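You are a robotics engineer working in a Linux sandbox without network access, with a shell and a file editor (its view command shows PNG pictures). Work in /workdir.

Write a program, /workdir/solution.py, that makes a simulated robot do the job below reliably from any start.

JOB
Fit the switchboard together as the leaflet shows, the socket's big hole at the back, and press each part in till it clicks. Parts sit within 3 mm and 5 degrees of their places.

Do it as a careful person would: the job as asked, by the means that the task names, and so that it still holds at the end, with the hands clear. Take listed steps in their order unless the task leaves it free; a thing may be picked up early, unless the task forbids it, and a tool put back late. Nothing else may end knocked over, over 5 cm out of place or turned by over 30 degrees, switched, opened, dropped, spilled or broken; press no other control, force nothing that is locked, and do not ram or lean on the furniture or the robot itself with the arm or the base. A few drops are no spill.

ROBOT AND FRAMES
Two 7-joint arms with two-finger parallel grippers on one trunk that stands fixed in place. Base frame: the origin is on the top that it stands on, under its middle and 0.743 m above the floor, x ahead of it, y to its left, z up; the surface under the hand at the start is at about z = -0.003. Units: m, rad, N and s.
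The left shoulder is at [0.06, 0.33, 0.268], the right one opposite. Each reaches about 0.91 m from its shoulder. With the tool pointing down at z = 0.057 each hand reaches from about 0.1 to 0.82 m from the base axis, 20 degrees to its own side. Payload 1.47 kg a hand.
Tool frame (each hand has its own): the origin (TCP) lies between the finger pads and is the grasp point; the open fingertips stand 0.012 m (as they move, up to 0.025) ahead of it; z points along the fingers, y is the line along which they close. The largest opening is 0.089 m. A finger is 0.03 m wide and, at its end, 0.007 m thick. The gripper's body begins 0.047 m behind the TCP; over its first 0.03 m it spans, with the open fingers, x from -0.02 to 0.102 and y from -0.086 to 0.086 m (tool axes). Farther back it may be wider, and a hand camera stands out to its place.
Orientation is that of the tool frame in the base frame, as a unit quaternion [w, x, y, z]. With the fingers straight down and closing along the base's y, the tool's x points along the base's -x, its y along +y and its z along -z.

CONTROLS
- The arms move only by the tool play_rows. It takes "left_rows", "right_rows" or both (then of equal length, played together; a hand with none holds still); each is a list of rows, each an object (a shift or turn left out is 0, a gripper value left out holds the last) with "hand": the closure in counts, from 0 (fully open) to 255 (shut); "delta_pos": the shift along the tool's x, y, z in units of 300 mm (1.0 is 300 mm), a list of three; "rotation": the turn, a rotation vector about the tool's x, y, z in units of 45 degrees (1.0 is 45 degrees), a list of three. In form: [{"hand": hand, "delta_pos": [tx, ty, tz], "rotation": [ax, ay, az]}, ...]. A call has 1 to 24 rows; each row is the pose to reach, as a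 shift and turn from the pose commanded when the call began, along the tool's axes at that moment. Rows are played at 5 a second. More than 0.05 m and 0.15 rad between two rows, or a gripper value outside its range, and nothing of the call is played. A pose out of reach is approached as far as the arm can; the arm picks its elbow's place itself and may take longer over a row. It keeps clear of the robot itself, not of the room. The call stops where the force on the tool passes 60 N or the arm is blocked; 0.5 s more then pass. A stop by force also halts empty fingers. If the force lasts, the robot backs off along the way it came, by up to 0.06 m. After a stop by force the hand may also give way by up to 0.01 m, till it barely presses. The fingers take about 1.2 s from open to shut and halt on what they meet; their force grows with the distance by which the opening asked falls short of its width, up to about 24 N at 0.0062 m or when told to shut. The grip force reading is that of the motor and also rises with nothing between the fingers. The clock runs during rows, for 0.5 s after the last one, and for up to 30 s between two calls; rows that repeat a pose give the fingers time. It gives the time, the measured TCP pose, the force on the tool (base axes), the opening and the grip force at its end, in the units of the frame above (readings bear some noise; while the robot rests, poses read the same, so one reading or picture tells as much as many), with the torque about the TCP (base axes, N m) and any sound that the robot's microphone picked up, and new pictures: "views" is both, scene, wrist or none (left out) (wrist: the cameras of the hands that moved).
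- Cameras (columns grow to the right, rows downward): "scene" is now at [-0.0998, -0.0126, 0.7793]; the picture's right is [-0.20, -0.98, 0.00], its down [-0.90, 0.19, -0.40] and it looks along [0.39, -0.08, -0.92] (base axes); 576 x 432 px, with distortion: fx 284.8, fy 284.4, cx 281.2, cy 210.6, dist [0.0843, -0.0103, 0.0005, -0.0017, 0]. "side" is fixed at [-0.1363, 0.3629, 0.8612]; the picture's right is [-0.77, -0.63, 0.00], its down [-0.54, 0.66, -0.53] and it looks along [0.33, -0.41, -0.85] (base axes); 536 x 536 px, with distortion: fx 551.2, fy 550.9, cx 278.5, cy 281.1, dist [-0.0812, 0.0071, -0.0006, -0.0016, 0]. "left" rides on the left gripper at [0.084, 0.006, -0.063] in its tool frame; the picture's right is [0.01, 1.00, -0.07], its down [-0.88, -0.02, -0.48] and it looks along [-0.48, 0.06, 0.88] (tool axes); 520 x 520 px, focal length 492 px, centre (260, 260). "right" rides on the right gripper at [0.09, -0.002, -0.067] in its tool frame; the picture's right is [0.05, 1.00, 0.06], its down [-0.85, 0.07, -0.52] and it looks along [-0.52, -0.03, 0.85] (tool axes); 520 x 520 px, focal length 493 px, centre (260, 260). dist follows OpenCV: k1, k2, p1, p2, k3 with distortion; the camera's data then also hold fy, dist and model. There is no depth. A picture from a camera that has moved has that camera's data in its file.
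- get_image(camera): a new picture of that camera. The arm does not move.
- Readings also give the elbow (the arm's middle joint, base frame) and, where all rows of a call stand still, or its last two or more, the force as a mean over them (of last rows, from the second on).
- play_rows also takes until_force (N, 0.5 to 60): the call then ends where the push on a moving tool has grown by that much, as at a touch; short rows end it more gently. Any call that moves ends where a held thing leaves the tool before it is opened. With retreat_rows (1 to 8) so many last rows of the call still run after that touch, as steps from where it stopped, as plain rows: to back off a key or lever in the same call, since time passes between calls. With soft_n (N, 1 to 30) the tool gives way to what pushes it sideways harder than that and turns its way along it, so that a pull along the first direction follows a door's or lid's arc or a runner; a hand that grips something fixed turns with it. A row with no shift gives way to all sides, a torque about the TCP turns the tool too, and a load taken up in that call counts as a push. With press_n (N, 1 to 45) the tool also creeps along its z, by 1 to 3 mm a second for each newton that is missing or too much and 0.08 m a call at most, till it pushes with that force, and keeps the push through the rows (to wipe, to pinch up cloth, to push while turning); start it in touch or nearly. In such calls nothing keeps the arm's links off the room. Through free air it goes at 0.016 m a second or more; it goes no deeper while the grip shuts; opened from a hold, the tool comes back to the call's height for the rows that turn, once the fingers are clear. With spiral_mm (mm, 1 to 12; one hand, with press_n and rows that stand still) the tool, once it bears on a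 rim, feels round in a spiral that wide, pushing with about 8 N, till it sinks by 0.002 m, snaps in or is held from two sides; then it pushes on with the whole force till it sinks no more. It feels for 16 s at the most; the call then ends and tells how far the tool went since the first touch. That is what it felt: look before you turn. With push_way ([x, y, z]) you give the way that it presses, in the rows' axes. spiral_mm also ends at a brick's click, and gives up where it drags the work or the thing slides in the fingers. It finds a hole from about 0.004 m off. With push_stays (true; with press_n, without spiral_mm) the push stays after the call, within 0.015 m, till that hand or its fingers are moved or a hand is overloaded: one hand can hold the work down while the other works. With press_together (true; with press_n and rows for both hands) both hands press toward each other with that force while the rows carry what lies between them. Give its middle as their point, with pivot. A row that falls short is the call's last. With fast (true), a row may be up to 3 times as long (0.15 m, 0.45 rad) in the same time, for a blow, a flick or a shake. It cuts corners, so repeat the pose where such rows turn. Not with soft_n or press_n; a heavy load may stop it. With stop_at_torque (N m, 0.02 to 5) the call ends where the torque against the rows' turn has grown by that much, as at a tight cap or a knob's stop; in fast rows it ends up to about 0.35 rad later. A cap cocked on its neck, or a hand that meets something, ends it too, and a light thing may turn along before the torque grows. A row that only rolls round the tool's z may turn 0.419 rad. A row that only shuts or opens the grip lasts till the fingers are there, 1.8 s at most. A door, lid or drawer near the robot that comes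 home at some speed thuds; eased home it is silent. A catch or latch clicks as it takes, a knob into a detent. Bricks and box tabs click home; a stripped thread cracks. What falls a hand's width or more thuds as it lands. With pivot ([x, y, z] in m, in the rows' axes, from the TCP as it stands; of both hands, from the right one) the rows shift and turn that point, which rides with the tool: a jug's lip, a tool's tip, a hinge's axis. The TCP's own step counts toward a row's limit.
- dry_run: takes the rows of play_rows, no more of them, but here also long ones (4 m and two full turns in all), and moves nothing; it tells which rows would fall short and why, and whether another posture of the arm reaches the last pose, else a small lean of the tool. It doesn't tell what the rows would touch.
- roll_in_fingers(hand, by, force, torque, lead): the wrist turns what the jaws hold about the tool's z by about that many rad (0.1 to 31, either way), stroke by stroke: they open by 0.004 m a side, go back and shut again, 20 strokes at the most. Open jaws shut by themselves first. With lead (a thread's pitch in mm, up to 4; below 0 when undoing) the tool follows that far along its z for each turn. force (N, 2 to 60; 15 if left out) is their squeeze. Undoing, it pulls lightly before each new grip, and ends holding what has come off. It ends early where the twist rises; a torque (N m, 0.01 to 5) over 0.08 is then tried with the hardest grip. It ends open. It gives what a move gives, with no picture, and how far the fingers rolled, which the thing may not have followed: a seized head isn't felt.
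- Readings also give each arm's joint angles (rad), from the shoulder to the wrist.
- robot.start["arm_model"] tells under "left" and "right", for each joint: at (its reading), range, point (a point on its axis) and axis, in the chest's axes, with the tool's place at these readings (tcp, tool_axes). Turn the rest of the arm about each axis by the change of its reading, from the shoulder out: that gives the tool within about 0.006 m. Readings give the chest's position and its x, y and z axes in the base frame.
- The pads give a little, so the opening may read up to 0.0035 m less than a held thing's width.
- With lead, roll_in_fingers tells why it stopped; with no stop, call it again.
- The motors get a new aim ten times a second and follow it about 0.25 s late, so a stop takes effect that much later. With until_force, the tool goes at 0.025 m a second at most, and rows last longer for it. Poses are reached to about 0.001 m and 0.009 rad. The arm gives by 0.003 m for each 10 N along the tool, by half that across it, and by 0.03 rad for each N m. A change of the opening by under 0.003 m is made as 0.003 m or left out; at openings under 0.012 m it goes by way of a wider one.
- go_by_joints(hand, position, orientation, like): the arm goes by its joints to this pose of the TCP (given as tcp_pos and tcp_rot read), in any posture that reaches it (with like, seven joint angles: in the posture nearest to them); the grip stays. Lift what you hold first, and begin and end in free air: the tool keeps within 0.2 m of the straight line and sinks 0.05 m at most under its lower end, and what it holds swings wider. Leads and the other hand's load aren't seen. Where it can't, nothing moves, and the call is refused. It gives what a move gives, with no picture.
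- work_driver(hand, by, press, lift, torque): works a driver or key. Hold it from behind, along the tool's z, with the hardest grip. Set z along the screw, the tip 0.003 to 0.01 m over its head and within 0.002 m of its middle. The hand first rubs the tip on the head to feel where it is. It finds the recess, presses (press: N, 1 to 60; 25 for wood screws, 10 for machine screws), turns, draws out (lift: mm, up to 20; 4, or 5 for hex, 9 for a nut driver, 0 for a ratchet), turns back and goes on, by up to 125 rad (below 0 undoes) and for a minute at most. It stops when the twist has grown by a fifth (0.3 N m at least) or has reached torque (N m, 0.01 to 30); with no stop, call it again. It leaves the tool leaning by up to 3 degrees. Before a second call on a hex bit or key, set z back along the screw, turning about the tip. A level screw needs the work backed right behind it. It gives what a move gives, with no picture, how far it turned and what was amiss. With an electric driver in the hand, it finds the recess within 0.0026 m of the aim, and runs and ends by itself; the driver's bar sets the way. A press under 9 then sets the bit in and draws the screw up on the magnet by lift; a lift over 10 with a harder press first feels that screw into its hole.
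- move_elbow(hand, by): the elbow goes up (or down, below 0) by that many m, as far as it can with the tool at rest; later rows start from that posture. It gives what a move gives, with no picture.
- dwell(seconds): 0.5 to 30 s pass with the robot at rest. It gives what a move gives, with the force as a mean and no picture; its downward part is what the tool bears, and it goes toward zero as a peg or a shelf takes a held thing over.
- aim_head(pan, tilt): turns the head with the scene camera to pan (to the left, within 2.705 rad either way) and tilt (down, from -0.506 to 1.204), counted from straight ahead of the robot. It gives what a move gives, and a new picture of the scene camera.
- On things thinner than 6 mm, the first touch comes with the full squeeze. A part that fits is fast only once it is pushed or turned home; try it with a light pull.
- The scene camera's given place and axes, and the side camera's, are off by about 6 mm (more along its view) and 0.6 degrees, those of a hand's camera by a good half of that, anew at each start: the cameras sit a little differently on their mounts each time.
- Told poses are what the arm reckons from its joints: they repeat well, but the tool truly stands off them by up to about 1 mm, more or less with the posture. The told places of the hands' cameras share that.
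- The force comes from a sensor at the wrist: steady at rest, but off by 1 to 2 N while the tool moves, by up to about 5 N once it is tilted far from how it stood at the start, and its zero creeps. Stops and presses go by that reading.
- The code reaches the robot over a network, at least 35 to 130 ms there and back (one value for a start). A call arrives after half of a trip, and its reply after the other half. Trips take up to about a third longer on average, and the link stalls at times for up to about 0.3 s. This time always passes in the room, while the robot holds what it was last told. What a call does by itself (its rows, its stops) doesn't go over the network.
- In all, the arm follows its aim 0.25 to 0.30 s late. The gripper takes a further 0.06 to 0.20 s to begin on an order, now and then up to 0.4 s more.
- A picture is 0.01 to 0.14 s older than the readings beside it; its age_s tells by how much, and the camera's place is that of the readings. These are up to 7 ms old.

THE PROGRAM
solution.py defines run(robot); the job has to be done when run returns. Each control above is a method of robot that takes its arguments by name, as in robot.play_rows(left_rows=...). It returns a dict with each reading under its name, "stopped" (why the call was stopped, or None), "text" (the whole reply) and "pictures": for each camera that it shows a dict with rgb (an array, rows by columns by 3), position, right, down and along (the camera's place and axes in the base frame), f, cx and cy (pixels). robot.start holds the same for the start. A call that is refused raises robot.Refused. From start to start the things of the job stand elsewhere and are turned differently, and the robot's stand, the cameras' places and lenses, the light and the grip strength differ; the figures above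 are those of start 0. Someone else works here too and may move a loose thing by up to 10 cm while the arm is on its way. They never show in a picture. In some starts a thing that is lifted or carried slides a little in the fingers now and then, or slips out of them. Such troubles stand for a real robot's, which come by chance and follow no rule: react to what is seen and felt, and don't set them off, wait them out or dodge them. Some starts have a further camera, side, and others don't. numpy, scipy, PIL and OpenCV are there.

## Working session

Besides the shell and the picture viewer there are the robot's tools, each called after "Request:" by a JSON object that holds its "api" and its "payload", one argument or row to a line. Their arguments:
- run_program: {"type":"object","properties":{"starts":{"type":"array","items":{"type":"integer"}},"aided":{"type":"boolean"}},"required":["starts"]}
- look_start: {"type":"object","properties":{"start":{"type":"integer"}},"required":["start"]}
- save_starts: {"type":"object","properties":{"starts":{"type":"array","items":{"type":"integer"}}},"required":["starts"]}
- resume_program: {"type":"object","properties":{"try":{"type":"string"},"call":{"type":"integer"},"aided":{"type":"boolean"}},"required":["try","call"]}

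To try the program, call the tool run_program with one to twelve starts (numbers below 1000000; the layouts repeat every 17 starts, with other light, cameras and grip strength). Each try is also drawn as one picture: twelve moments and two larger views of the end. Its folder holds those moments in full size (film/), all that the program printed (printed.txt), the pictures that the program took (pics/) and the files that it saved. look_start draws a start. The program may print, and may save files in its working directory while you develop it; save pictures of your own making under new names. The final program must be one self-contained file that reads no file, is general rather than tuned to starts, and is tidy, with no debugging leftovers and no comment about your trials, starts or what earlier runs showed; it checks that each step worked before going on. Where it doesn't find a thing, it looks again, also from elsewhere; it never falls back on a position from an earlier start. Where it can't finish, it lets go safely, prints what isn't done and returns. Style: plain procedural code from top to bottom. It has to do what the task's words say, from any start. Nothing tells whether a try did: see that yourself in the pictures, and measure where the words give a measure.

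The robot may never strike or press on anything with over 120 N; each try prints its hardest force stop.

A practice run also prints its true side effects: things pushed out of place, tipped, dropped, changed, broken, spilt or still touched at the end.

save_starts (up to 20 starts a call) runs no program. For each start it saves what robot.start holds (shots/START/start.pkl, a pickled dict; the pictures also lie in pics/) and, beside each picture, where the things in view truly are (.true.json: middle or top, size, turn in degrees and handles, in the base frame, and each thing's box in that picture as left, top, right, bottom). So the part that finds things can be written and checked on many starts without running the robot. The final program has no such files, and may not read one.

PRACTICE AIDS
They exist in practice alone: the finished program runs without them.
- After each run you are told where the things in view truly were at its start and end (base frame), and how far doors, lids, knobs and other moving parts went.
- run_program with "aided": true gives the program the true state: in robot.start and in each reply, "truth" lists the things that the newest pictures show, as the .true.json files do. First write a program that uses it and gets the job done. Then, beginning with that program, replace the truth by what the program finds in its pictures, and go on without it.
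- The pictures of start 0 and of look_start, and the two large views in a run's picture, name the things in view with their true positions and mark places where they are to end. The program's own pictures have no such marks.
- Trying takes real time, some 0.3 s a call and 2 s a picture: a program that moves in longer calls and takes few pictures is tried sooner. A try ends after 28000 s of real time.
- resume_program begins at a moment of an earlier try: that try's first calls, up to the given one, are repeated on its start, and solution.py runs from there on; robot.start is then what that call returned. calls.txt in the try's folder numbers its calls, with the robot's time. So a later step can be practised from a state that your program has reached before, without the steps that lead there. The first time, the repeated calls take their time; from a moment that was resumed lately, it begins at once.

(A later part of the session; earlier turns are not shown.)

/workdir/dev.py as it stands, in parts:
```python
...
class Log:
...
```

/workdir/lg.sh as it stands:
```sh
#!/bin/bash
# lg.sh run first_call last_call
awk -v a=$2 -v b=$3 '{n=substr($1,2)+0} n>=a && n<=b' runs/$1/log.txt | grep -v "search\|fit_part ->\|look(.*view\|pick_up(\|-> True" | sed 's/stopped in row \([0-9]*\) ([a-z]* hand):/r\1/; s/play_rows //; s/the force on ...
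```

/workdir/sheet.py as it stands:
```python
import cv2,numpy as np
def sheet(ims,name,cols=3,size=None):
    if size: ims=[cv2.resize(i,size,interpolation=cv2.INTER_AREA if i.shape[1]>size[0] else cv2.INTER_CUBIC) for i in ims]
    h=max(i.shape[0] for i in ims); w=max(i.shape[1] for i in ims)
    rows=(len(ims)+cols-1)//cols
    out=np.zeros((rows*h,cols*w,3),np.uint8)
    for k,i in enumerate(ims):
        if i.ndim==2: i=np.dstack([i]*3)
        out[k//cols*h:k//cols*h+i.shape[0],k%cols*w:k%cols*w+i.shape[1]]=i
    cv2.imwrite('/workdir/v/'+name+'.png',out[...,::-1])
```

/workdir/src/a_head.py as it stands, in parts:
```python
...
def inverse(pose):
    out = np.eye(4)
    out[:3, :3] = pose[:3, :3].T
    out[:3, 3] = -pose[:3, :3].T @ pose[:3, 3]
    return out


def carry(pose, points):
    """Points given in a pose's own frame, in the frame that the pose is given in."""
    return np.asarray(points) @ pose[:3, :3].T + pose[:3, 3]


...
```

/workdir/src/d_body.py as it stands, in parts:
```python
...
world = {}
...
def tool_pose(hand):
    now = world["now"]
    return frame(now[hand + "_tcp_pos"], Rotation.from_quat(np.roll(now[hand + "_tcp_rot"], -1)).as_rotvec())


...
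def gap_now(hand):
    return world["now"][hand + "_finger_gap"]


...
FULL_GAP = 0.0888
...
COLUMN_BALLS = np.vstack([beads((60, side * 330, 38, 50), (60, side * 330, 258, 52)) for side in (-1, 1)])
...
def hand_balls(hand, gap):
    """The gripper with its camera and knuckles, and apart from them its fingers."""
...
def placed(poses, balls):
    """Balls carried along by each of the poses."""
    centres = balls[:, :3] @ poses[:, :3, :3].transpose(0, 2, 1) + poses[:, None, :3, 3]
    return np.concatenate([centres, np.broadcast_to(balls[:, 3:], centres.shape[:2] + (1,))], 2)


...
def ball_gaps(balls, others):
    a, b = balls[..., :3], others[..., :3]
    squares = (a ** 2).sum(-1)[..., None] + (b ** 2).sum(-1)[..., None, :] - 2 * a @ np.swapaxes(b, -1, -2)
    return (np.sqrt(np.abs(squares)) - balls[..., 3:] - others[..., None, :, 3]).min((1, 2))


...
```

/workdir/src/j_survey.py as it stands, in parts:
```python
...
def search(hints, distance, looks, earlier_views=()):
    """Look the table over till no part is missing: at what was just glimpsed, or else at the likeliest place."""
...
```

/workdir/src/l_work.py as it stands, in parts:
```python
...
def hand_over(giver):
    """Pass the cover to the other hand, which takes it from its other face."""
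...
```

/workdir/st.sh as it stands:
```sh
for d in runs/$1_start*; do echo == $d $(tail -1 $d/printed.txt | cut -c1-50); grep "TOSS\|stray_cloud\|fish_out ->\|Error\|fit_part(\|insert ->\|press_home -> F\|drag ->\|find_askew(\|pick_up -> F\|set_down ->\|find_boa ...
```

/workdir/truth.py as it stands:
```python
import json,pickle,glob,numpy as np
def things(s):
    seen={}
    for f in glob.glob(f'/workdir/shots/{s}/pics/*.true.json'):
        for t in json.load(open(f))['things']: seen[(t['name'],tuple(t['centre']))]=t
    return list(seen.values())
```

Request:
{"api": "run_program", "payload": {
  "starts": [201,203,204,205,206,207]
}}

```text
start 201: the program ran to its end; ended at 938 s after 478 calls; force stops 0; side effects: none; picture: runs/039_start201/film.png
truly, at the start (base frame, m): switchboard back middle [0.162, -0.071, 0.012], turned -79.0 degrees; socket module middle [0.273, -0.283, 0.011], turned -115.0 degrees; switch module middle [0.308, -0.1, 0.007], turned 140.0 degrees; switch module middle [0.281, -0.166, 0.007], turned -78.0 degrees; pilot light module middle [0.187, 0.086, 0.007], turned -9.0 degrees; dimmer module middle [0.237, 0.286, 0.008], turned 134.0 degrees; cover plate middle [0.326, 0.04, 0.001], turned -90.0 degrees; dimmer knob middle [0.174, -0.202, 0.004], turned -95.0 degrees; switchboard leaflet middle [0.508, 0.023, 0.137], turned -90.0 degrees; black ledger middle [0.379, -0.473, 0.075], turned 37.0 degrees
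truly, at the end (base frame, m): switchboard back middle [0.16, -0.073, 0.012], turned -78.0 degrees; socket module middle [0.151, -0.03, 0.022], turned -78.0 degrees; switch module middle [0.158, -0.062, 0.023], turned -78.0 degrees; switch module middle [0.162, -0.083, 0.023], turned -79.0 degrees; pilot light module middle [0.166, -0.105, 0.023], turned -78.0 degrees; dimmer module middle [0.171, -0.126, 0.026], turned -78.0 degrees; cover plate middle [0.16, -0.073, 0.031], turned -78.0 degrees; dimmer knob middle [0.171, -0.126, 0.043], turned 71.0 degrees
The switchboard is fitted together.

start 203: the program ran to its end; ended at 3046 s after 1648 calls; force stops 0; side effects: none; picture: runs/039_start203/film.png
truly, at the start (base frame, m): switchboard back middle [0.19, 0.095, 0.006], turned -93.0 degrees; socket module middle [0.069, 0.079, 0.005], turned 114.0 degrees; switch module middle [0.082, -0.076, 0.001], turned -135.0 degrees; switch module middle [0.157, -0.149, 0.001], turned 111.0 degrees; pilot light module middle [0.242, 0.325, 0.001], turned 152.0 degrees; dimmer module middle [0.166, 0.253, 0.002], turned 178.0 degrees; cover plate middle [0.281, 0.045, -0.005], turned -87.0 degrees; dimmer knob middle [0.344, -0.104, -0.002], turned -151.0 degrees; switchboard leaflet middle [0.525, 0.091, 0.114], turned -88.0 degrees; green ledger middle [0.369, 0.595, 0.015], turned -128.0 degrees
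truly, at the end (base frame, m): switchboard back middle [0.193, 0.095, 0.006], turned -93.0 degrees; socket module middle [0.195, 0.141, 0.017], turned -92.0 degrees; switch module middle [0.192, 0.084, 0.018], turned -93.0 degrees; switch module middle [0.193, 0.107, 0.018], turned -93.0 degrees; pilot light module middle [0.191, 0.061, 0.018], turned 87.0 degrees; dimmer module middle [0.19, 0.039, 0.021], turned -93.0 degrees; cover plate middle [0.239, -0.099, 0.018], turned -170.0 degrees; dimmer knob middle [0.344, -0.104, -0.002], turned -151.0 degrees
Not fitted: cover, knob

start 204: the program ran to its end; ended at 2311 s after 1125 calls; force stops 0; side effects: none; picture: runs/039_start204/film.png
truly, at the start (base frame, m): switchboard back middle [0.183, -0.093, 0.014], turned 93.0 degrees; socket module middle [0.046, -0.096, 0.013], turned -156.0 degrees; switch module middle [0.039, 0.151, 0.009], turned 133.0 degrees; switch module middle [0.254, -0.33, 0.009], turned 23.0 degrees; pilot light module middle [0.204, 0.101, 0.008], turned -133.0 degrees; dimmer module middle [0.248, 0.171, 0.009], turned -90.0 degrees; cover plate middle [0.287, -0.093, 0.002], turned -92.0 degrees; dimmer knob middle [0.338, -0.273, 0.005], turned -95.0 degrees; switchboard leaflet middle [0.509, -0.1, 0.132], turned -92.0 degrees; green ledger middle [0.355, 0.418, 0.021], turned -50.0 degrees
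truly, at the end (base frame, m): switchboard back middle [0.125, -0.107, 0.014], turned 92.0 degrees; socket module middle [0.126, -0.156, 0.026], turned 92.0 degrees; switch module middle [0.125, -0.119, 0.027], turned -88.0 degrees; switch module middle [0.124, -0.095, 0.027], turned 92.0 degrees; pilot light module middle [0.124, -0.07, 0.026], turned -88.0 degrees; dimmer module middle [0.23, 0.08, 0.009], turned -90.0 degrees; cover plate middle [0.287, -0.093, 0.002], turned -92.0 degrees; dimmer knob middle [0.338, -0.273, 0.005], turned -95.0 degrees
Not fitted: dimmer, cover, knob

start 205: the program ran to its end; ended at 880 s after 462 calls; force stops 0; side effects: none; picture: runs/039_start205/film.png
truly, at the start (base frame, m): switchboard back middle [0.305, -0.21, 0.011], turned -73.0 degrees; socket module middle [0.19, -0.418, 0.01], turned -153.0 degrees; switch module middle [0.371, -0.057, 0.006], turned 77.0 degrees; switch module middle [0.433, -0.401, 0.006], turned 68.0 degrees; pilot light module middle [0.429, 0.047, 0.006], turned 171.0 degrees; dimmer module middle [0.262, 0.019, 0.006], turned -91.0 degrees; cover plate middle [0.414, -0.265, -0.001], turned -94.0 degrees; dimmer knob middle [0.262, -0.379, 0.002], turned -112.0 degrees; switchboard leaflet middle [0.591, -0.105, 0.128], turned -94.0 degrees; black ledger middle [0.32, -0.701, 0.021], turned -134.0 degrees
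truly, at the end (base frame, m): switchboard back middle [0.303, -0.211, 0.011], turned -73.0 degrees; socket module middle [0.289, -0.165, 0.022], turned -73.0 degrees; switch module middle [0.306, -0.222, 0.023], turned -73.0 degrees; switch module middle [0.299, -0.199, 0.023], turned -73.0 degrees; pilot light module middle [0.314, -0.245, 0.023], turned -73.0 degrees; dimmer module middle [0.321, -0.268, 0.026], turned -73.0 degrees; cover plate middle [0.303, -0.211, 0.032], turned -73.0 degrees; dimmer knob middle [0.321, -0.268, 0.045], turned 153.0 degrees
The switchboard is fitted together.

start 206: the program ran to its end; ended at 1385 s after 671 calls; force stops 0; side effects: none; picture: runs/039_start206/film.png
truly, at the start (base frame, m): switchboard back middle [0.247, -0.265, 0.01], turned 104.0 degrees; socket module middle [0.231, 0.006, 0.009], turned 26.0 degrees; switch module middle [0.215, -0.068, 0.005], turned 47.0 degrees; switch module middle [0.44, -0.38, 0.005], turned 50.0 degrees; pilot light module middle [0.26, 0.133, 0.005], turned -129.0 degrees; dimmer module middle [0.407, 0.056, 0.005], turned 76.0 degrees; cover plate middle [0.339, -0.095, -0.001], turned -103.0 degrees; dimmer knob middle [0.448, -0.219, 0.001], turned 136.0 degrees; switchboard leaflet middle [0.563, 0.003, 0.125], turned -90.0 degrees; black ledger middle [0.449, -0.565, 0.064], turned -39.0 degrees
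truly, at the end (base frame, m): switchboard back middle [0.248, -0.274, 0.01], turned 103.0 degrees; socket module middle [0.259, -0.319, 0.021], turned 103.0 degrees; switch module middle [0.251, -0.285, 0.022], turned -76.0 degrees; switch module middle [0.246, -0.262, 0.022], turned 103.0 degrees; pilot light module middle [0.24, -0.24, 0.022], turned 103.0 degrees; dimmer module middle [0.235, -0.217, 0.025], turned 103.0 degrees; cover plate middle [0.248, -0.274, 0.03], turned 103.0 degrees; dimmer knob middle [0.235, -0.217, 0.043], turned -148.0 degrees
The switchboard is fitted together.

start 207: the program ran to its end; ended at 906 s after 472 calls; force stops 0; side effects: none; picture: runs/039_start207/film.png
truly, at the start (base frame, m): switchboard back middle [0.132, 0.152, 0.012], turned -90.0 degrees; socket module middle [0.24, -0.023, 0.011], turned -172.0 degrees; switch module middle [0.126, -0.097, 0.006], turned -107.0 degrees; switch module middle [0.248, -0.291, 0.006], turned -120.0 degrees; pilot light module middle [0.214, 0.139, 0.006], turned -147.0 degrees; dimmer module middle [0.203, -0.161, 0.007], turned 2.0 degrees; cover plate middle [0.355, -0.03, 0.0], turned -85.0 degrees; dimmer knob middle [0.05, -0.227, 0.003], turned -94.0 degrees; switchboard leaflet middle [0.514, -0.034, 0.139], turned -91.0 degrees; green ledger middle [0.355, 0.417, 0.021], turned -96.0 degrees
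truly, at the end (base frame, m): switchboard back middle [0.132, 0.151, 0.012], turned -90.0 degrees; socket module middle [0.133, 0.199, 0.023], turned -91.0 degrees; switch module middle [0.133, 0.14, 0.024], turned -90.0 degrees; switch module middle [0.133, 0.163, 0.024], turned -91.0 degrees; pilot light module middle [0.133, 0.116, 0.023], turned -90.0 degrees; dimmer module middle [0.132, 0.092, 0.027], turned -90.0 degrees; cover plate middle [0.132, 0.151, 0.032], turned 90.0 degrees; dimmer knob middle [0.132, 0.092, 0.046], turned -8.0 degrees
The switchboard is fitted together.
```

```bash
cd /workdir && ./st.sh 039 1100 | grep -A1 "start20[346]"; grep -c "hand_over(" runs/039*/log.txt
```

```text
== runs/039_start203 Not fitted: cover, knob
51 #(socket);71 insert:T;86 #(switch);127 insert:T;141 #(switch);155 fish_out:T;190 insert:T;204 #(pilot light);226 insert:F;240 set_down:T;264 insert:T;277 #(dimmer);301 insert:T;351 set_down:T;351 #(cover);375 insert:T;410 #(cover);427 find_askew(cover);446 askew 5 0.91 [0.307 0.02 0.019] tilt 90;456 fish_out:T;472 find_askew(cover);487 askew 5 0.92 [ 0.229 -0.095 0.018] tilt 90;497 fish_out:T;513 find_askew(cover);528 askew 5 0.92 [ 0.239 -0.102 0.018] tilt 89;538 fish_out:T;554 find_askew(cover);569 askew 5 0.92 [ 0.24 -0.103 0.018] tilt 89;579 fish_out:T;595 find_askew(cover);610 askew 5 0.93 [ 0.238 -0.094 0.018] tilt 90;620 fish_out:T;636 find_askew(cover);651 askew 5 0.93 [ 0.24 -0.102 0.018] tilt 89;661 fish_out:T;677 find_askew(cover);692 askew 5 0.92 [ 0.239 -0.101 0.018] tilt 89;702 fish_out:T;718 find_askew(cover);733 askew 5 0.92 [ 0.24 -0.103 0.018] tilt 89;743 fish_out:T;759 find_askew(cover);774 askew 5 0.93 [ 0.241 -0.103 0.018] tilt 89;784 fish_out:T;800 find_askew(cover);815 askew 5 0.92 [ 0.24 -0.103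 0.018] tilt 89;825 fish_out:T;841 find_askew(cover);856 askew 5
--
== runs/039_start204 Not fitted: dimmer, cover, knob
50 #(socket);65 insert:F;72 set_down:T;95 insert:T;107 #(switch);124 set_down:F;153 set_down:F;175 pick_up:F;209 pick_up:F;242 pick_up:F;275 set_down:F;307 set_down:T;327 insert:T;339 #(switch);352 pick_up:F;383 pick_up:F;408 pick_up:F;433 pick_up:F;460 pick_up:F;487 pick_up:F;511 pick_up:F;539 pick_up:F;568 set_down:F;578 set_down:T;610 set_down:T;630 insert:T;641 #(pilot light);666 set_down:T;691 insert:T;702 #(dimmer);716 fish_out:T;730 fish_out:T;744 fish_out:T;758 fish_out:T;772 fish_out:T;786 fish_out:T;800 fish_out:T;814 fish_out:T;828 fish_out:T;842 fish_out:T;856 fish_out:T;870 fish_out:T;884 fish_out:T;898 fish_out:T;912 fish_out:T;926 fish_out:T;940 fish_out:T;954 fish_out:T;968 fish_out:T;982 fish_out:T;996 fish_out:T;1010 fish_out:T;1024 fish_out:T;1038 fish_out:T;1052 fish_out:T;1066 fish_out:T;1080 fish_out:T;1094 fish_out:T;1108 fish_out:T;1122 fish_out:T;
--
== runs/039_start206 The switchboard is fitted together.
46 #(socket);70 insert:T;83 #(switch);100 insert:F;107 set_down:T;131 insert:T;144 #(switch);172 insert:T;191 #(pilot light);216 insert:T;235 #(dimmer);268 insert:T;325 set_down:T;325 #(cover);350 insert:T;365 press_home:F;388 #(cover);404 find_askew(cover);423 askew 5 0.85 [ 0.276 -0.187 0.019] tilt 139;423 fish_out:F;429 drag:T;455 insert:T;470 press_home:F;508 set_down:T;508 #(cover);519 pick_up:F;543 insert:T;557 press_home:F;576 #(knob);591 insert:F;628 set_down:T;653 insert:T;
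runs/039_start201/log.txt:2
runs/039_start203/log.txt:2
runs/039_start204/log.txt:0
runs/039_start205/log.txt:2
runs/039_start206/log.txt:3
runs/039_start207/log.txt:2
```

```bash
cd /workdir && ./lg.sh 039_start203 392 412 150; ./lg.sh 039_start206 372 390 150; echo; ./lg.sh 039_start204 107 275 120 | grep -v "adopt swi:None\|find_board\|look_in\|work_at\|track v[0-9]* [dpck]" | head -70
```

```text
[393 764] track v55 board 6 m0.80 mm [4.1 1. 0. ] deg [0. 0. 0.3] 
[393 764] track v55 cover 1 m0.92 mm [-0. 0.5 -0.3] deg [-0.2 -0. -0. ] 
[393 764] height_in_seat(view55, cover) -> 0
[393 764] turn_over(cover)
[393 764] next_move(cover, [0.1922 0.0957 0.0228]) -> move(right n1 w54 lean 0/0 to [0.192 0.096])
[397 773] track v56 cover 1 m0.85 mm [ 0. 0.7 -0.7] deg [-0. 0.1 0.1] 
[399 779] lower(right, [0.1929 0.0956 0.0458]) -> -0.0002
[402 783] hand_over(right)
[403 783] REFUSED go_by_joints it found no way there; nothing moved
[406 790] ! go_by_joints {} thud [0.3597, -0.0002, 0.4195] [-0.9, -0.5, -0.1] 0.0517 
[408 791] hand_over -> None
[410 794] turn_over -> None
[410 794] fit_part(cover)
[373 786] track v51 board 6 m0.90 mm [-0.1 0. -0.3] deg [0. 0. 0.1] 
[373 786] track v51 cover 1 m0.91 mm [-0.1 -0.1 -0.6] deg [-0.2 0.1 -0. ] 
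[373 786] height_in_seat(view51, cover) -> 0
[373 786] turn_over(cover)
[373 786] next_move(cover, [ 0.2461 -0.2675 0.0259]) -> move(left n1 w55 lean 0/0 to [ 0.246 -0.268])
[377 792] track v52 cover 1 m0.93 mm [ 0.9 0.5 -0.5] deg [-0.2 0. -0. ] 
[379 798] lower(left, [ 0.2453 -0.2668 0.0489]) -> 0.0003
[382 802] hand_over(left)
[383 804] ! go_by_joints {} stopped (left hand): the held thing left the tool; [0.2721, -0.2089, 0.15] [4.0, 0.6, 1.0] 0.0437 
[386 807] hand_over -> None
[388 810] turn_over -> None
[388 810] fit_part(cover)

[107 267] track v22 board 1 m0.74 mm [ 0. -0. -0.1] deg [ 0. 0. -0.] 
[107 267] track v22 socket 1 m0.92 mm [-0. 0.1 0.4] deg [ 0. -0.2 0. ] 
[107 267] height_in_seat(view22, socket) -> 0.0004
[107 267] fit_part(switch)
[113 275] adopt swi:[ 0.254 -0.33 ]/0.87/82
[113 275] next_move(switch, [ 0.124 -0.1208 0.0105]) -> move(left n2 w42 lean 0/0 to [ 0.29 -0.36])
[117 282] track v24 switch 1 m0.87 mm [-0.5 0.4 0.1] deg [ 0. 0. -0.1] 
[119 287] lower(left, [ 0.2431 -0.3354 0.0266]) -> 0.0000
[122 291] set_down(left, [ 0.29 -0.36 0.0067])
[123 294] ! go_by_joints {} stopped (left hand): the held thing left the tool; [0.2501, -0.3352, 0.0762] [-0.2, -0.2, 0.
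[124 298] carry_over(left, [1], False) -> None
[124 298] set_down -> False
[131 309] track v25 board 2 m0.90 mm [0. 0. 0.] deg [ 0. 0. -0.] 
[134 316] adopt swi:[ 0.255 -0.36 ]/0.68/180
[134 316] next_move(switch, [ 0.124 -0.1206 0.0107]) -> move(right n2 w42 lean 42/-27 to [ 0.29 -0.36])
[145 340] track v27 switch 1 m0.93 mm [ 0.4 -1. 0. ] deg [-0. 0. 0.] 
[147 345] lower(right, [ 0.2663 -0.3453 0.0273]) -> -0.0002
[150 349] set_down(right, [ 0.29 -0.36 0.0197])
[151 350] ! go_by_joints {} stopped (right hand): the held thing left the tool [0.2763, -0.3319, 0.0713] [-0.3, -0.4, -0
[153 354] carry_over(right, [1], False) -> None
[153 354] set_down -> False
[159 364] track v28 board 2 m0.89 mm [0. 0. 0.] deg [0. 0. 0.] 
[162 369] adopt swi:[ 0.209 -0.353]/0.87/82
[162 369] next_move(switch, [ 0.1248 -0.1198 0.0108]) -> move(left n1 w42 lean 55/-28 to [ 0.125 -0.12 ])
[172 388] track v30 switch 1 m0.90 mm [0.3 1. 0. ] deg [-0. -0. 0.1] 
[174 393] SHORT row 11 (row 11: the arm would meet the robot's body; short by 0.005 m and 0.0 rad)
[174 393] lower(left, [ 0.2072 -0.331 0.0266]) -> 0.0094
[175 394] pick_up -> False
[179 399] track v31 board 2 m0.87 mm [-0. -0. 0.] deg [0. 0. 0.] 
[188 424] adopt swi:[0.038 0.151]/0.87/82 swi:None pil:[0.204 0.101]/0.83/82 dim:[0.248 0.171]/0.78/82 cov:[ 0.286 -0.09
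[192 435] adopt swi:[0.038 0.151]/0.87/82 swi:None pil:[0.204 0.101]/0.83/82 dim:[0.248 0.171]/0.78/82 cov:[ 0.286 -0.09
[195 447] adopt swi:[ 0.208 -0.353]/0.88/82 swi:[0.038 0.151]/0.87/82 pil:[0.204 0.101]/0.83/82 dim:[0.248 0.171]/0.78/8
[195 447] next_move(switch, [ 0.1244 -0.1203 0.011 ]) -> move(right n1 w42 lean 55/-28 to [ 0.124 -0.12 ])
[206 474] track v37 switch 1 m0.96 mm [ 1.1 -0.4 -0.2] deg [0. 0. 0.1] 
[208 478] SHORT row 12 (row 12: the arm would meet the robot's body; short by 0.005 m and 0.0 rad)
[208 478] lower(right, [ 0.2081 -0.3305 0.0264]) -> 0.0070
[209 480] pick_up -> False
[216 489] track v38 board 2 m0.95 mm [ 0. -0. -0.1] deg [0. 0. 0.] 
[225 515] adopt swi:[ 0.209 -0.354]/0.92/82 swi:None pil:[0.205 0.102]/0.88/82 dim:[0.248 0.172]/0.79/82 cov:[ 0.287 -0.
[229 526] adopt swi:[ 0.209 -0.354]/0.92/82 swi:[0.039 0.152]/0.90/82 pil:[0.205 0.102]/0.88/82 dim:[0.248 0.172]/0.79/8
[229 526] next_move(switch, [ 0.125 -0.12 0.0103]) -> move(left n2 w42 lean -28/55 to [ 0.29 -0.36])
[239 549] track v43 switch 1 m0.86 mm [0. 1.1 0.2] deg [0. 0. 0.] 
[241 553] SHORT row 7 (row 7: the arm would meet the robot's body; short by 0.004 m and 0.0 rad)
[241 553] lower(left, [ 0.2071 -0.3344 0.0302]) -> 0.0246
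[242 554] pick_up -> False
[247 560] track v44 board 2 m0.83 mm [0. 0. 0.1] deg [0. 0. 0.] 
[253 573] adopt swi:[ 0.207 -0.354]/0.82/82 swi:None pil:None dim:None cov:[ 0.286 -0.094]/0.81/0 kno:[ 0.337 -0.274]/0.
[256 583] adopt swi:[ 0.207 -0.354]/0.82/82 swi:None pil:[0.204 0.101]/0.77/82 dim:[0.248 0.171]/0.80/82 cov:[ 0.286 -0.
[261 593] adopt swi:[0.038 0.151]/0.86/82 swi:[ 0.207 -0.354]/0.82/82 pil:[0.204 0.101]/0.77/82 dim:[0.248 0.171]/0.80/8
[261 593] next_move(switch, [ 0.1236 -0.1206 0.0107]) -> move(left n2 w42 lean -28/55 to [0.27 0.06])
[266 605] track v49 switch 1 m0.91 mm [ 0. -0.4 0.1] deg [ 0. -0. 0.] 
[268 610] lower(left, [0.0519 0.1372 0.0302]) -> 0.0000
[271 614] set_down(left, [ 0.27 0.06 -0.0024])
[273 615] REFUSED go_by_joints it found no way there; nothing moved
[274 617] ! go_by_joints {} stopped (left hand): the held thing left the tool; thud [0.0794, 0.1093, 0.1437] [0.1, -0.1,
[275 620] carry_over(left, [1], False) -> None
[275 620] set_down -> False
```

```bash
cd /workdir && export OMP_NUM_THREADS=1 && cat > t71.py <<'EOF'
from dev import *
import re
D=[]
for f in sorted(glob.glob('runs/0[23]*_start*/log.txt')):
    L=open(f).read().split('\n'); lg=None; n=None
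    for i,l in enumerate(L):
        m=re.search(r'track v(\d+) ',l)
        if m: n=int(m[1]); ni=i
        m=re.search(r' lower\((\w+), \[(.*?)\].*-> (\S+)',l)
        if m and n is not None and i-ni<=3 and '5, 0.002' not in l:
            p=np.array(m[2].split(),float)
            if min(np.hypot(p[0]-.06,abs(p[1])-.33),9)>.19: continue
            short='body' in L[i-1]
            try: lg=lg or Log(f.split('/')[1])
            except Exception: break
            c,pic,now,w=lg.d['log'][n]; world.update(pickle.loads(w)); world['now']=now; h=m[1]; T=tool_pose(h); hv=T[:3,3].copy(); ht=float(m[3])
            if c!=h: continue
            T[:3,3]=p+(hv-p)*ht/(hv-p)[2]
            b,fg=(placed(T[None],x) for x in hand_balls(h,gap_now(h))); b2,f2=(placed(T[None],x) for x in hand_balls(h,FULL_GAP))
            col=np.array([.06,.33*np.sign(p[1]),T[2,3]]); loc=carry(inverse(T),col)
            D.append((short,f.split('/')[1][:3]+f.split('/')[1][9:],h[0]+('s' if (h=='left')==(p[1]>0) else 'o'),round(gap_now(h)*1e3),(loc*1e3).round().astype(int).tolist(),round(np.degrees(np.arctan2(T[2,0],-T[2,2]))),*[round(1e3*ball_gaps(x,COLUMN_BALLS)[0]) for x in (b,fg,b2,f2)]))
for d in D:
    if d[0]: print(*d)
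print()
for d in sorted([d for d in D if not d[0]],key=lambda d:d[6])[:14]: print(*d)
EOF
python t71.py
```

```text
True 02442 lo 50 [-42, 119, 22] -28 29 37 26 23
True 02442 lo 50 [43, -118, 23] 28 29 37 26 23
True 02442 rs 50 [42, -119, 22] 28 30 38 27 24
True 02442 rs 50 [-42, 118, 22] -28 29 36 26 23
True 03059 lo 50 [41, -119, 22] 27 29 37 26 23
True 03059 lo 50 [-41, 119, 22] -27 28 36 25 23
True 03059 rs 50 [40, -119, 21] 27 28 37 25 23
True 03059 rs 50 [-42, 119, 22] -28 29 37 26 23
True 03276 lo 51 [-41, 118, 22] -28 28 36 25 23
True 03276 lo 50 [41, -118, 21] 27 28 36 25 22
True 03276 rs 50 [41, -118, 22] 28 28 36 25 22
True 03276 rs 50 [-42, 118, 22] -27 29 37 25 23
True 03393 lo 50 [-40, 118, 21] -28 27 36 24 22
True 03393 lo 50 [41, -118, 21] 28 28 36 24 22
True 03393 rs 50 [42, -119, 21] 27 29 37 25 23
True 03393 rs 50 [-42, 119, 22] -28 29 37 26 23
True 036110 lo 50 [-42, 118, 22] -28 28 37 26 22
True 036110 lo 50 [42, -119, 22] 28 29 37 26 23
True 036110 rs 50 [41, -119, 21] 27 28 36 25 22
True 036110 rs 50 [-42, 119, 22] -28 29 37 26 23
True 037110 lo 50 [-41, 118, 21] -28 27 36 24 22
True 037110 lo 50 [42, -119, 22] 27 29 37 26 23
True 037110 rs 50 [41, -119, 21] 27 29 37 25 23
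True 037110 rs 50 [-42, 119, 22] -28 29 37 26 23
True 039204 lo 62 [1, 148, 1] 55 31 52 28 39
True 039204 rs 62 [0, 148, 0] 55 31 52 27 39
True 039204 lo 62 [1, -147, -1] -28 21 50 14 37
True 039204 rs 62 [0, -148, 0] -27 23 51 15 38
True 039204 lo 62 [4, 148, 2] 41 29 51 23 38
True 039204 rs 62 [3, 148, 3] 42 29 51 24 38
True 039204 lo 62 [0, 148, 0] 28 22 50 14 37
True 039204 rs 62 [22, -148, 6] 14 26 52 18 39
True 039204 rs 62 [-22, 148, 5] -14 26 53 18 40
True 039204 rs 62 [0, 148, 0] 27 22 51 15 38
True 039204 lo 51 [-14, 148, 0] 0 23 56 10 37

False 03275 ro 62 [-107, -16, 26] -14 22 45 22 49
False 036109 ro 62 [-108, -15, 27] -14 23 46 23 50
False 02941 ro 62 [-108, -16, 27] -14 24 47 24 50
False 03062 lo 41 [36, 143, 1] 0 28 60 14 37
False 03062 lo 41 [36, 143, 1] 0 28 60 14 37
False 03059 lo 38 [-140, 32, 0] 0 31 74 31 75
False 03168 lo 62 [167, 77, -1] 0 34 105 34 103
False 03276 lo 39 [-128, -65, -1] 0 34 66 34 61
False 03385 lo 62 [167, 78, 0] 0 34 105 34 103
False 039204 lo 62 [166, 77, 1] 0 34 104 34 102
False 039204 rs 62 [-24, 148, 12] -28 34 54 30 42
False 03062 lo 42 [67, 142, -34] -28 35 70 18 48
False 03062 lo 42 [67, 142, -34] -28 36 70 17 47
False 03278 lo 66 [-116, 39, 28] -14 36 52 36 53
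```

```bash
cd /workdir && wc -l src/*.py && cat src/l_work.py
```

```text
    72 src/a_head.py
    61 src/b_kin.py
   108 src/c_shapes.py
   178 src/d_body.py
   247 src/e_motion.py
   115 src/f_views.py
   207 src/g_fit.py
   178 src/h_find.py
    83 src/i_room.py
   359 src/j_survey.py
   127 src/k_plan.py
   403 src/l_work.py
  2138 total
# ---------------------------------------------------------------- handling the parts

LOOKING_GAP = 0.06
WORKING_LEANS = (0, 0.35, -0.35, 0.65, -0.52, 0.9)

# In mm above its seat: where a part meets what it fits into, where it has surely entered, and where it stands safely.
DEPTHS = {"cover": (12, 2.5, 2.5), "knob": (8.5, 4, 4)} | dict.fromkeys(CAPS, (CAP_FOOT, 16, 9.5))


def in_seat(part):
    return part["pose"] is not None and apart(part["pose"], seat_of(part))[0] < 0.03


def doubt_all():
    for part in others_than(assembly()):
        if not in_seat(part):
            forget(part)


def take_hold(hand, part, grip):
    world["held"][hand] = {"part": part, "grip": grip, "in_hand": inverse(tool_pose(hand)) @ part["pose"]}


def let_go(hand):
    held, world["held"][hand] = world["held"][hand], None
    set_gap(hand, held["grip"]["opening"])
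    withdraw(hand, working_poses(tool_pose(hand), in_seat(held["part"]))[0])


def lift(hand, hover, idle):
    """Lift what the hand has taken, unless its weight tells that the board comes along; tells whether it is held."""
    tool = world["aim"][hand]
    slide(hand, between(tool, hover, 0.3), 0.012, still=2)
    if push_now(hand) < idle - 2:
        world["barred"].append((hand, tool))
        slide(hand, tool, 0.004)
        let_go(hand)
    return withdraw(hand, hover) and holds(hand)


def check_hold(hand, view):
    """Measure how the part sits in the fingers; tells whether it is still there."""
    held, tool = world["held"][hand], tool_pose(hand)
    part = held["part"]
    doubt, axes = (KNOB_IN_HAND, part["pose"][:3, :3]) if part["kind"] == "knob" else (IN_HAND, tool[:3, :3])
    if holds(hand) and (track(view, [part], doubt, axes) or track(view, [part], np.multiply(IN_HAND, 3), axes)):
        held["in_hand"] = inverse(tool) @ part["pose"]
    return holds(hand)


def is_right_way_round(view, part):
    """Whether a close picture bears out which way round the part was thought to be."""
    if part["kind"] == "knob" and shows_wrong_end(view, part):
        part["pose"] = end_for_end(part)
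        return False
    turned = dict(part, pose=part["pose"] @ frame(turn=np.pi * Z))
    return (len(alike(part["kind"], part["pose"])) > 1
            or fit([view], [part], ON_TABLE)[1] > fit([view], [turned], ON_TABLE)[1])


def pick_up(part, move):
    """Take a part from where it rests; tells whether the hand has it."""
    grip, hand = move["grip"], move["grip"]["hand"]
    part["pose"] = move["from"]
    if not work_at(hand, move["posture"], grip["opening"]):
        return False
    view, axes = take_view(hand), world["board"]["pose"][:3, :3]
    if not (track(view, [part], IN_SEAT if in_seat(part) else ON_TABLE, axes) and is_right_way_round(view, part)):
        forget(part)
        return False
    hover, tool = working_poses(part["pose"] @ grip["tool"], in_seat(part))
    idle = push_now(hand)
    slide(hand, between(hover, tool, 0.15))
    if lower(hand, tool) > 0.004:
        doubt_all()
        withdraw(hand, hover)
        return False
    set_gap(hand, grip["width"] - 0.012)
    take_hold(hand, part, grip)
    return lift(hand, hover, idle)


def carry_over(hand, targets, seated):
    """Bring the held part over one of the poses and tell which; None if that fails."""
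    held = world["held"][hand]
    options = [(hand, working_poses(target @ inverse(held["in_hand"]), seated)) for target in targets]
    chosen = approach(options, held["grip"]["opening"], assembly() * seated)
    return chosen[1][1] @ held["in_hand"] if chosen and holds(hand) else None


def set_down(hand, *targets):
    """Put the held part on the table in one of the poses; tells whether it was let go there."""
    held, target = world["held"][hand], carry_over(hand, targets, False)
    if target is None or not check_hold(hand, take_view(hand)):
        return False
    tool = target @ inverse(held["in_hand"])
    tips = carry(tool, tip_reach(gap_now(hand)) * Z)[2] - FINGER_HALF_WIDTH * abs(tool[2, 0])
    hover, tool = working_poses(shifted(tool, max(world["table"] - tips, -MM) * Z), False)
    slide(hand, between(hover, tool, 0.15))
    if lower(hand, tool, 4) > 0.007:
        withdraw(hand, hover)
        doubt_all()
        return False
    held["part"]["pose"] = target
    let_go(hand)
    return True


def has_slipped(held):
    """Whether the fingertips have strayed from where they were to hold the part."""
    corners, slip = held["grip"]["corners"], inverse(held["grip"]["tool"] @ held["in_hand"])
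    return np.linalg.norm(carry(slip, corners) - corners, axis=1).max() > 0.004


def feel_in(hand, tool, kind):
    """Lower the held part toward its seat, feeling for the way in; tells how far above it the part ends."""
    _, entered, safe = np.multiply(DEPTHS[kind], MM * world["scale"])
    height = lower(hand, tool, step=0.002)
    if safe < height < entered:
        lower(hand, tool, 20, MM)
    elif height > entered and kind not in CAPS:
        slide(hand, world["aim"][hand], still=1, press_n=9, spiral_mm=3, push_way=(-tool[2, :3]).tolist())
    return tool_pose(hand)[2, 3] - tool[2, 3]


def insert(hand, target):
    """Set the held part into its seat; tells whether it was let go there."""
    held, on_board = world["held"][hand], inverse(world["board"]["pose"]) @ target
    part = held["part"]
    rim, entered, _ = np.multiply(DEPTHS[part["kind"]], MM * world["scale"])
    if carry_over(hand, [target], True) is None:
        return False
    for aside in (0 * X, 0 * X, X, -X):
        view = take_view(hand)
        if not check_hold(hand, view) or has_slipped(held) or not follow_board(view, [part]):
            return False
        tool = world["board"]["pose"] @ frame(1.5 * MM * aside) @ on_board @ inverse(held["in_hand"])
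        slide(hand, shifted(tool, (rim + 0.016) * Z), 0.01, still=1)
        if feel_in(hand, tool, part["kind"]) < entered:
            let_go(hand)
            return True
        withdraw(hand, shifted(tool, (rim + 0.02) * Z))
    return False


def put_down_here(hand):
    if holds(hand):
        lower(hand, shifted(tool_pose(hand), (world["table"] - tool_pose(hand)[2, 3]) * Z))
    if world["held"][hand]:
        let_go(hand)


def empty(hand):
    """Put what the hand holds on a free spot of the table."""
    held = world["held"][hand]
    if holds(hand):
        part = held["part"]
        for spot, _ in free_spots(part, seat_of(part)):
            poses = [pose for yaw, tilt in itertools.product(COMPASS, RESTS[part["kind"]])
                     for pose in alike(part["kind"], resting(part["kind"], spot, yaw, tilt))]
            if holds(hand):
                set_down(hand, *(pose for pose in poses if lean_cost(part, pose, held["grip"], False) < np.inf))
    put_down_here(hand)


def height_in_seat(view, part):
    """How far the picture shows a part to stand above its seat; None if it isn't there."""
    on_seat = inverse(seat_of(part)) @ part["pose"]
    if follow_board(view):
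        part["pose"] = seat_of(part) @ on_seat
        if track(view, [part], IN_SEAT, world["board"]["pose"][:3, :3]) and is_over_seat(part):
            return max(part["pose"][2, 3] - seat_of(part)[2, 3], 0)
    forget(part)
    return None


def on_fingertips(spot, yaw, lean, gap):
    """The tool pose in which the fingertips rest on a spot; leaning, they do so by their lower corners."""
    return tool_down(spot, yaw, lean) @ frame(np.sign(lean) * FINGER_HALF_WIDTH * X - tip_reach(gap) * Z)


def drag(part):
    """Draw a part that can't be gripped where it lies toward open ground, with the fingertips on its top."""
    top, gap = np.r_[foot_of(part)[:2], corners_of(part)[:, 2].max()], pressing_gap(part)
    obstacles = part_boxes([part]) + STAND_BOXES[1:]

    def room_along(way):
        path = np.c_[foot_of(part) + np.outer([0.5, 1], way), np.zeros(2)][:, None]
        from_robot = ball_gaps(path, np.vstack([MAST_BALLS, COLUMN_BALLS])) - 0.03
        return np.min([box_gaps(path, obstacles), room_gaps(path + [0, 0, 0.02, 0]), from_robot], axis=0).sum()

    ways = sorted((0.05 * frame(turn=yaw * Z)[:3, 0] for yaw in COMPASS), key=room_along, reverse=True)
    touches = [on_fingertips(top, yaw, lean, gap) for yaw in COMPASS for lean in WORKING_LEANS]
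    for way in [] if in_seat(part) else ways[:4]:
        options = [(hand, working_poses(touch, False) + [shifted(touch, way)]) for hand in HANDS for touch in touches]
        chosen = approach(options, gap, [part])
        if chosen:
            hand, (hover, touch, _) = chosen
            slide(hand, between(hover, touch, 0.6), still=1)
            lower(hand, shifted(touch, -0.008 * Z), 2, MM)
            slide(hand, shifted(tool_pose(hand), way), 0.005, press_n=3, push_way=(-touch[2, :3]).tolist())
            return withdraw(hand, shifted(hover, way))
    world["barred"].clear()
    return False


def rough_grips(part):
    """Ways to pinch a part however it lies, the deepest and narrowest first: each an opening with tool poses."""
    pinches, outline, lowest = [], outline_of(part), world["table"] + 0.003
    for yaw in np.arange(36) * np.pi / 36:
        middle = frame(outline.mean(0), yaw * Z)
        along, across, _ = carry(inverse(middle), outline).T
        low, high = np.percentile(across[np.abs(along) < 0.02], [0, 100])
        if high - low < FULL_GAP - 0.02:
            pinches.append((high - low, yaw, *carry(middle, (low + high) / 2 * Y)))
    for sink, asides, pinch in itertools.product((0.009, 0.002, -0.005), ([0], [-0.012, 0.012]), sorted(pinches)):
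        width, yaw, x, y, z = pinch
        tips = [tool_down([x, y, max(z - sink, lowest + FINGER_HALF_WIDTH * abs(lean))], yaw + side, lean)
                for side in (0, np.pi) for lean in WORKING_LEANS[:4]]
        tools = [pose @ frame([aside, 0, -tip_reach(width)]) for pose in tips for aside in asides]
        yield width + 0.016, [tool for tool in tools if takes_only(part, tool, width)]


def fish_out(part):
    """Grab a part anyhow and put it down on open ground; tells whether there was a way to try that."""
    raised = foot_of(part)[2] > world["table"] + 0.005
    tries = ((approach([(hand, working_poses(tool, raised)) for hand in HANDS for tool in tools], gap, [part]), gap)
             for gap, tools in rough_grips(part))
    chosen, gap = next((one for one in tries if one[0]), (None, None))
    if not chosen:
        return False
    hand, (hover, tool) = chosen
    idle = push_now(hand)
    lower(hand, tool)
    set_gap(hand, 0)
    take_hold(hand, part, {"width": max(gap_now(hand), 0.012), "opening": gap})
    lift(hand, hover, idle)
    for spot, _ in free_spots(part, seat_of(part)):
        targets = [frame([*spot, world["table"]], yaw * Z) @ shifted(part["pose"], -foot_of(part)) for yaw in COMPASS]
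        if not holds(hand) or carry_over(hand, targets, False) is not None:
            break
    put_down_here(hand)
    forget(part)
    return True


def pressing_gap(part):
    return {"knob": 0, "cover": 0.046 * world["scale"]}.get(part["kind"], 0.016)


def pressing_poses(part, lean):
    """The tool poses in which the fingertips rest on the seated part."""
    kind = part["kind"]
    top = CAP_TOP * MM if kind == "dimmer" else SHAPES[kind]["corners"][:, 2].max()
    spot = [0.006 * (PINCHES[kind] is NARROW_PINCHES and not lean), 0, top * world["scale"]]
    yaws = COMPASS if kind in ("knob", "socket") else (0, np.pi)
    return [seat_of(part) @ on_fingertips(spot, yaw, lean, pressing_gap(part)) for yaw in yaws]


def push_in(hand, tool, seen, clicks):
    """Push the fingertips down to a pose, harder and harder till there is a click.

    Tells whether they met a part, and not much higher than it was seen to stand."""
    slide(hand, shifted(tool, (seen + 0.012) * Z), 0.01, still=1)
    idle = push_now(hand)
    height = first = lower(hand, shifted(tool, -0.003 * Z), 5, 0.002) - 0.003
    for force in (16, 26, 35, 43, 50, 52):
        if world["clicks"] == clicks and first < seen + 0.005 and height > -0.006:
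            height = bear_down(hand, tool, idle + force)
    bear_down(hand, tool, idle)
    withdraw(hand, shifted(tool, HOVER * Z))
    return first < seen + 0.005 and height > -0.006


def press_home(part, clicks):
    """Press a part that stands in its seat till it clicks, or a few times; tells whether it is seen to be home."""
    tries = (approach([(hand, working_poses(pose)) for hand in HANDS for pose in pressing_poses(part, lean)],
                      LOOKING_GAP, assembly() + [part]) for lean in WORKING_LEANS)
    hand, poses = next(filter(None, tries), (None, None))
    if not hand:
        return False
    on_board = inverse(world["board"]["pose"]) @ poses[1]
    highest = (DEPTHS[part["kind"]][1] + 1) * MM * world["scale"]
    for _ in range(4):
        height = height_in_seat(take_view(hand), part)
        if height is None or height > highest:
            return False
        enough = 1 if part["kind"] == "cover" and height < 0.0005 else 3
        if height < 0.0035 and (world["clicks"] > clicks or part["pushes"] >= enough):
            part.update(fitted=True, clicked=world["clicks"] > clicks, pose=seat_of(part))
            return True
        tool, highest = world["board"]["pose"] @ on_board, max(height - 0.002, 0.005)
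        set_gap(hand, pressing_gap(part))
        part["pushes"] += 1
        if not push_in(hand, tool, height, clicks if height < 0.0035 else world["clicks"]):
            forget(part)
            return False
        set_gap(hand, LOOKING_GAP)
        if world["clicks"] > clicks:
            part["pose"] = seat_of(part)
    return False


def advance(part, clicks):
    """Take the next step toward having a part fitted; tells whether it went as planned."""
    move = next_move(part, seat_of(part))
    if not move:
        return fish_out(part) or drag(part)
    if not pick_up(part, move):
        return False
    part["pushes"] = 0
    if not move["seats"]:
        return set_down(move["grip"]["hand"], move["to"])
    return insert(move["grip"]["hand"], move["to"]) and press_home(part, clicks)


def take_stock(part):
    """After a step has gone wrong, empty the hands and look in the part's seat; tells whether the board is found."""
    for hand in HANDS:
        empty(hand)
    view = find_board()
    forget(part)
    if view and np.linalg.norm((part["last"] - seat_of(part)[:3, 3])[:2]) < 0.06:
        look_in_seat(view, part)
    return bool(view)


def fit_part(part):
    """Bring a part into its seat, by way of the table where the grip has to change, and press it home."""
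    clicks, presses, part["pushes"] = world["clicks"], 0, 0
    for _ in range(30):
        if not in_seat(part):
            forget(part)
        find_missing()
        if part["pose"] is None:
            part["pose"] = seat_of(part)  # The one place left where it can be, which the fingertips will tell.
            return press_home(part, clicks)
        upright = any(apart(pose, seat_of(part))[1] < 0.3 for pose in alike(part["kind"], part["pose"]))
        presses = (presses + 1) % 3 if in_seat(part) and upright else 0
        if not ((press_home if presses else advance)(part, clicks) or take_stock(part)):
            return False
        if part.get("fitted"):
            return True
    return False


def hand_over(giver):
    """Pass the cover to the other hand, which takes it from its other face."""
    taker, held = OTHER[giver], world["held"][giver]
    part, width = held["part"], held["grip"]["width"]
    facing = frame([0.36, 0, 0.42], MIRROR[taker][1, 1] * np.pi / 2 * X)
    if not (approach([(giver, [facing @ frame(turn=roll * Z)]) for roll in COMPASS], width)
            and check_hold(giver, take_view(giver))):
        return
    options = []
    for grip in grips_for("cover"):
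        tool = end_for_end(part) @ grip["tool"] @ frame(2 * MM * Z)
        if grip["hand"] == taker and apart(tool, tool_pose(giver))[0] > 0.074 * world["scale"]:
            options.append((*reach(taker, [tool @ frame(-0.08 * Z), tool], width + 0.02), tool, grip))
    cost, posture, tool, grip = min(options, key=lambda one: one[0])
    set_gap(taker, width + 0.02)
    if cost == np.inf or not travel(taker, posture):
        return
    if not slide(taker, tool, 0.004, until_force=5)["stopped"]:
        set_gap(taker, width - 0.012)
    if abs(gap_now(taker) - width) < 0.004:
        world["held"][giver], part["pose"] = None, end_for_end(part)
        take_hold(taker, part, grip)
    free = giver if holds(taker) else taker
    set_gap(free, width + 0.02)
    withdraw(free, tool_pose(free) @ frame(-0.1 * Z))


def turn_over(part):
    """Lift the cover off the board again and put it down on its other face."""
    part["fitted"] = False
    move = next_move(part, seat_of(part))
    if move and pick_up(part, move):
        hand_over(move["grip"]["hand"])
    for hand in HANDS:
        empty(hand)


def fit_all():
    """Fit the parts in the leaflet's order. A cover that won't click may be upside down, which doesn't show."""
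    for part in world["parts"][1:]:
        for turns_left in (2, 1, 0):
            if not fit_part(part):
                return
            if part["clicked"] or part["kind"] != "cover" or not turns_left:
                break
            turn_over(part)


def run(robot):
    begin(robot)
    if survey():
        fit_all()
    for hand in HANDS:
        park(hand)
    undone = [part["kind"] + (" (in place, but no click was heard)" if part.get("fitted") else "")
              for part in world["parts"][1:] if not part.get("clicked")]
    print("Not fitted: " + ", ".join(undone) if undone else "The switchboard is fitted together.")
```

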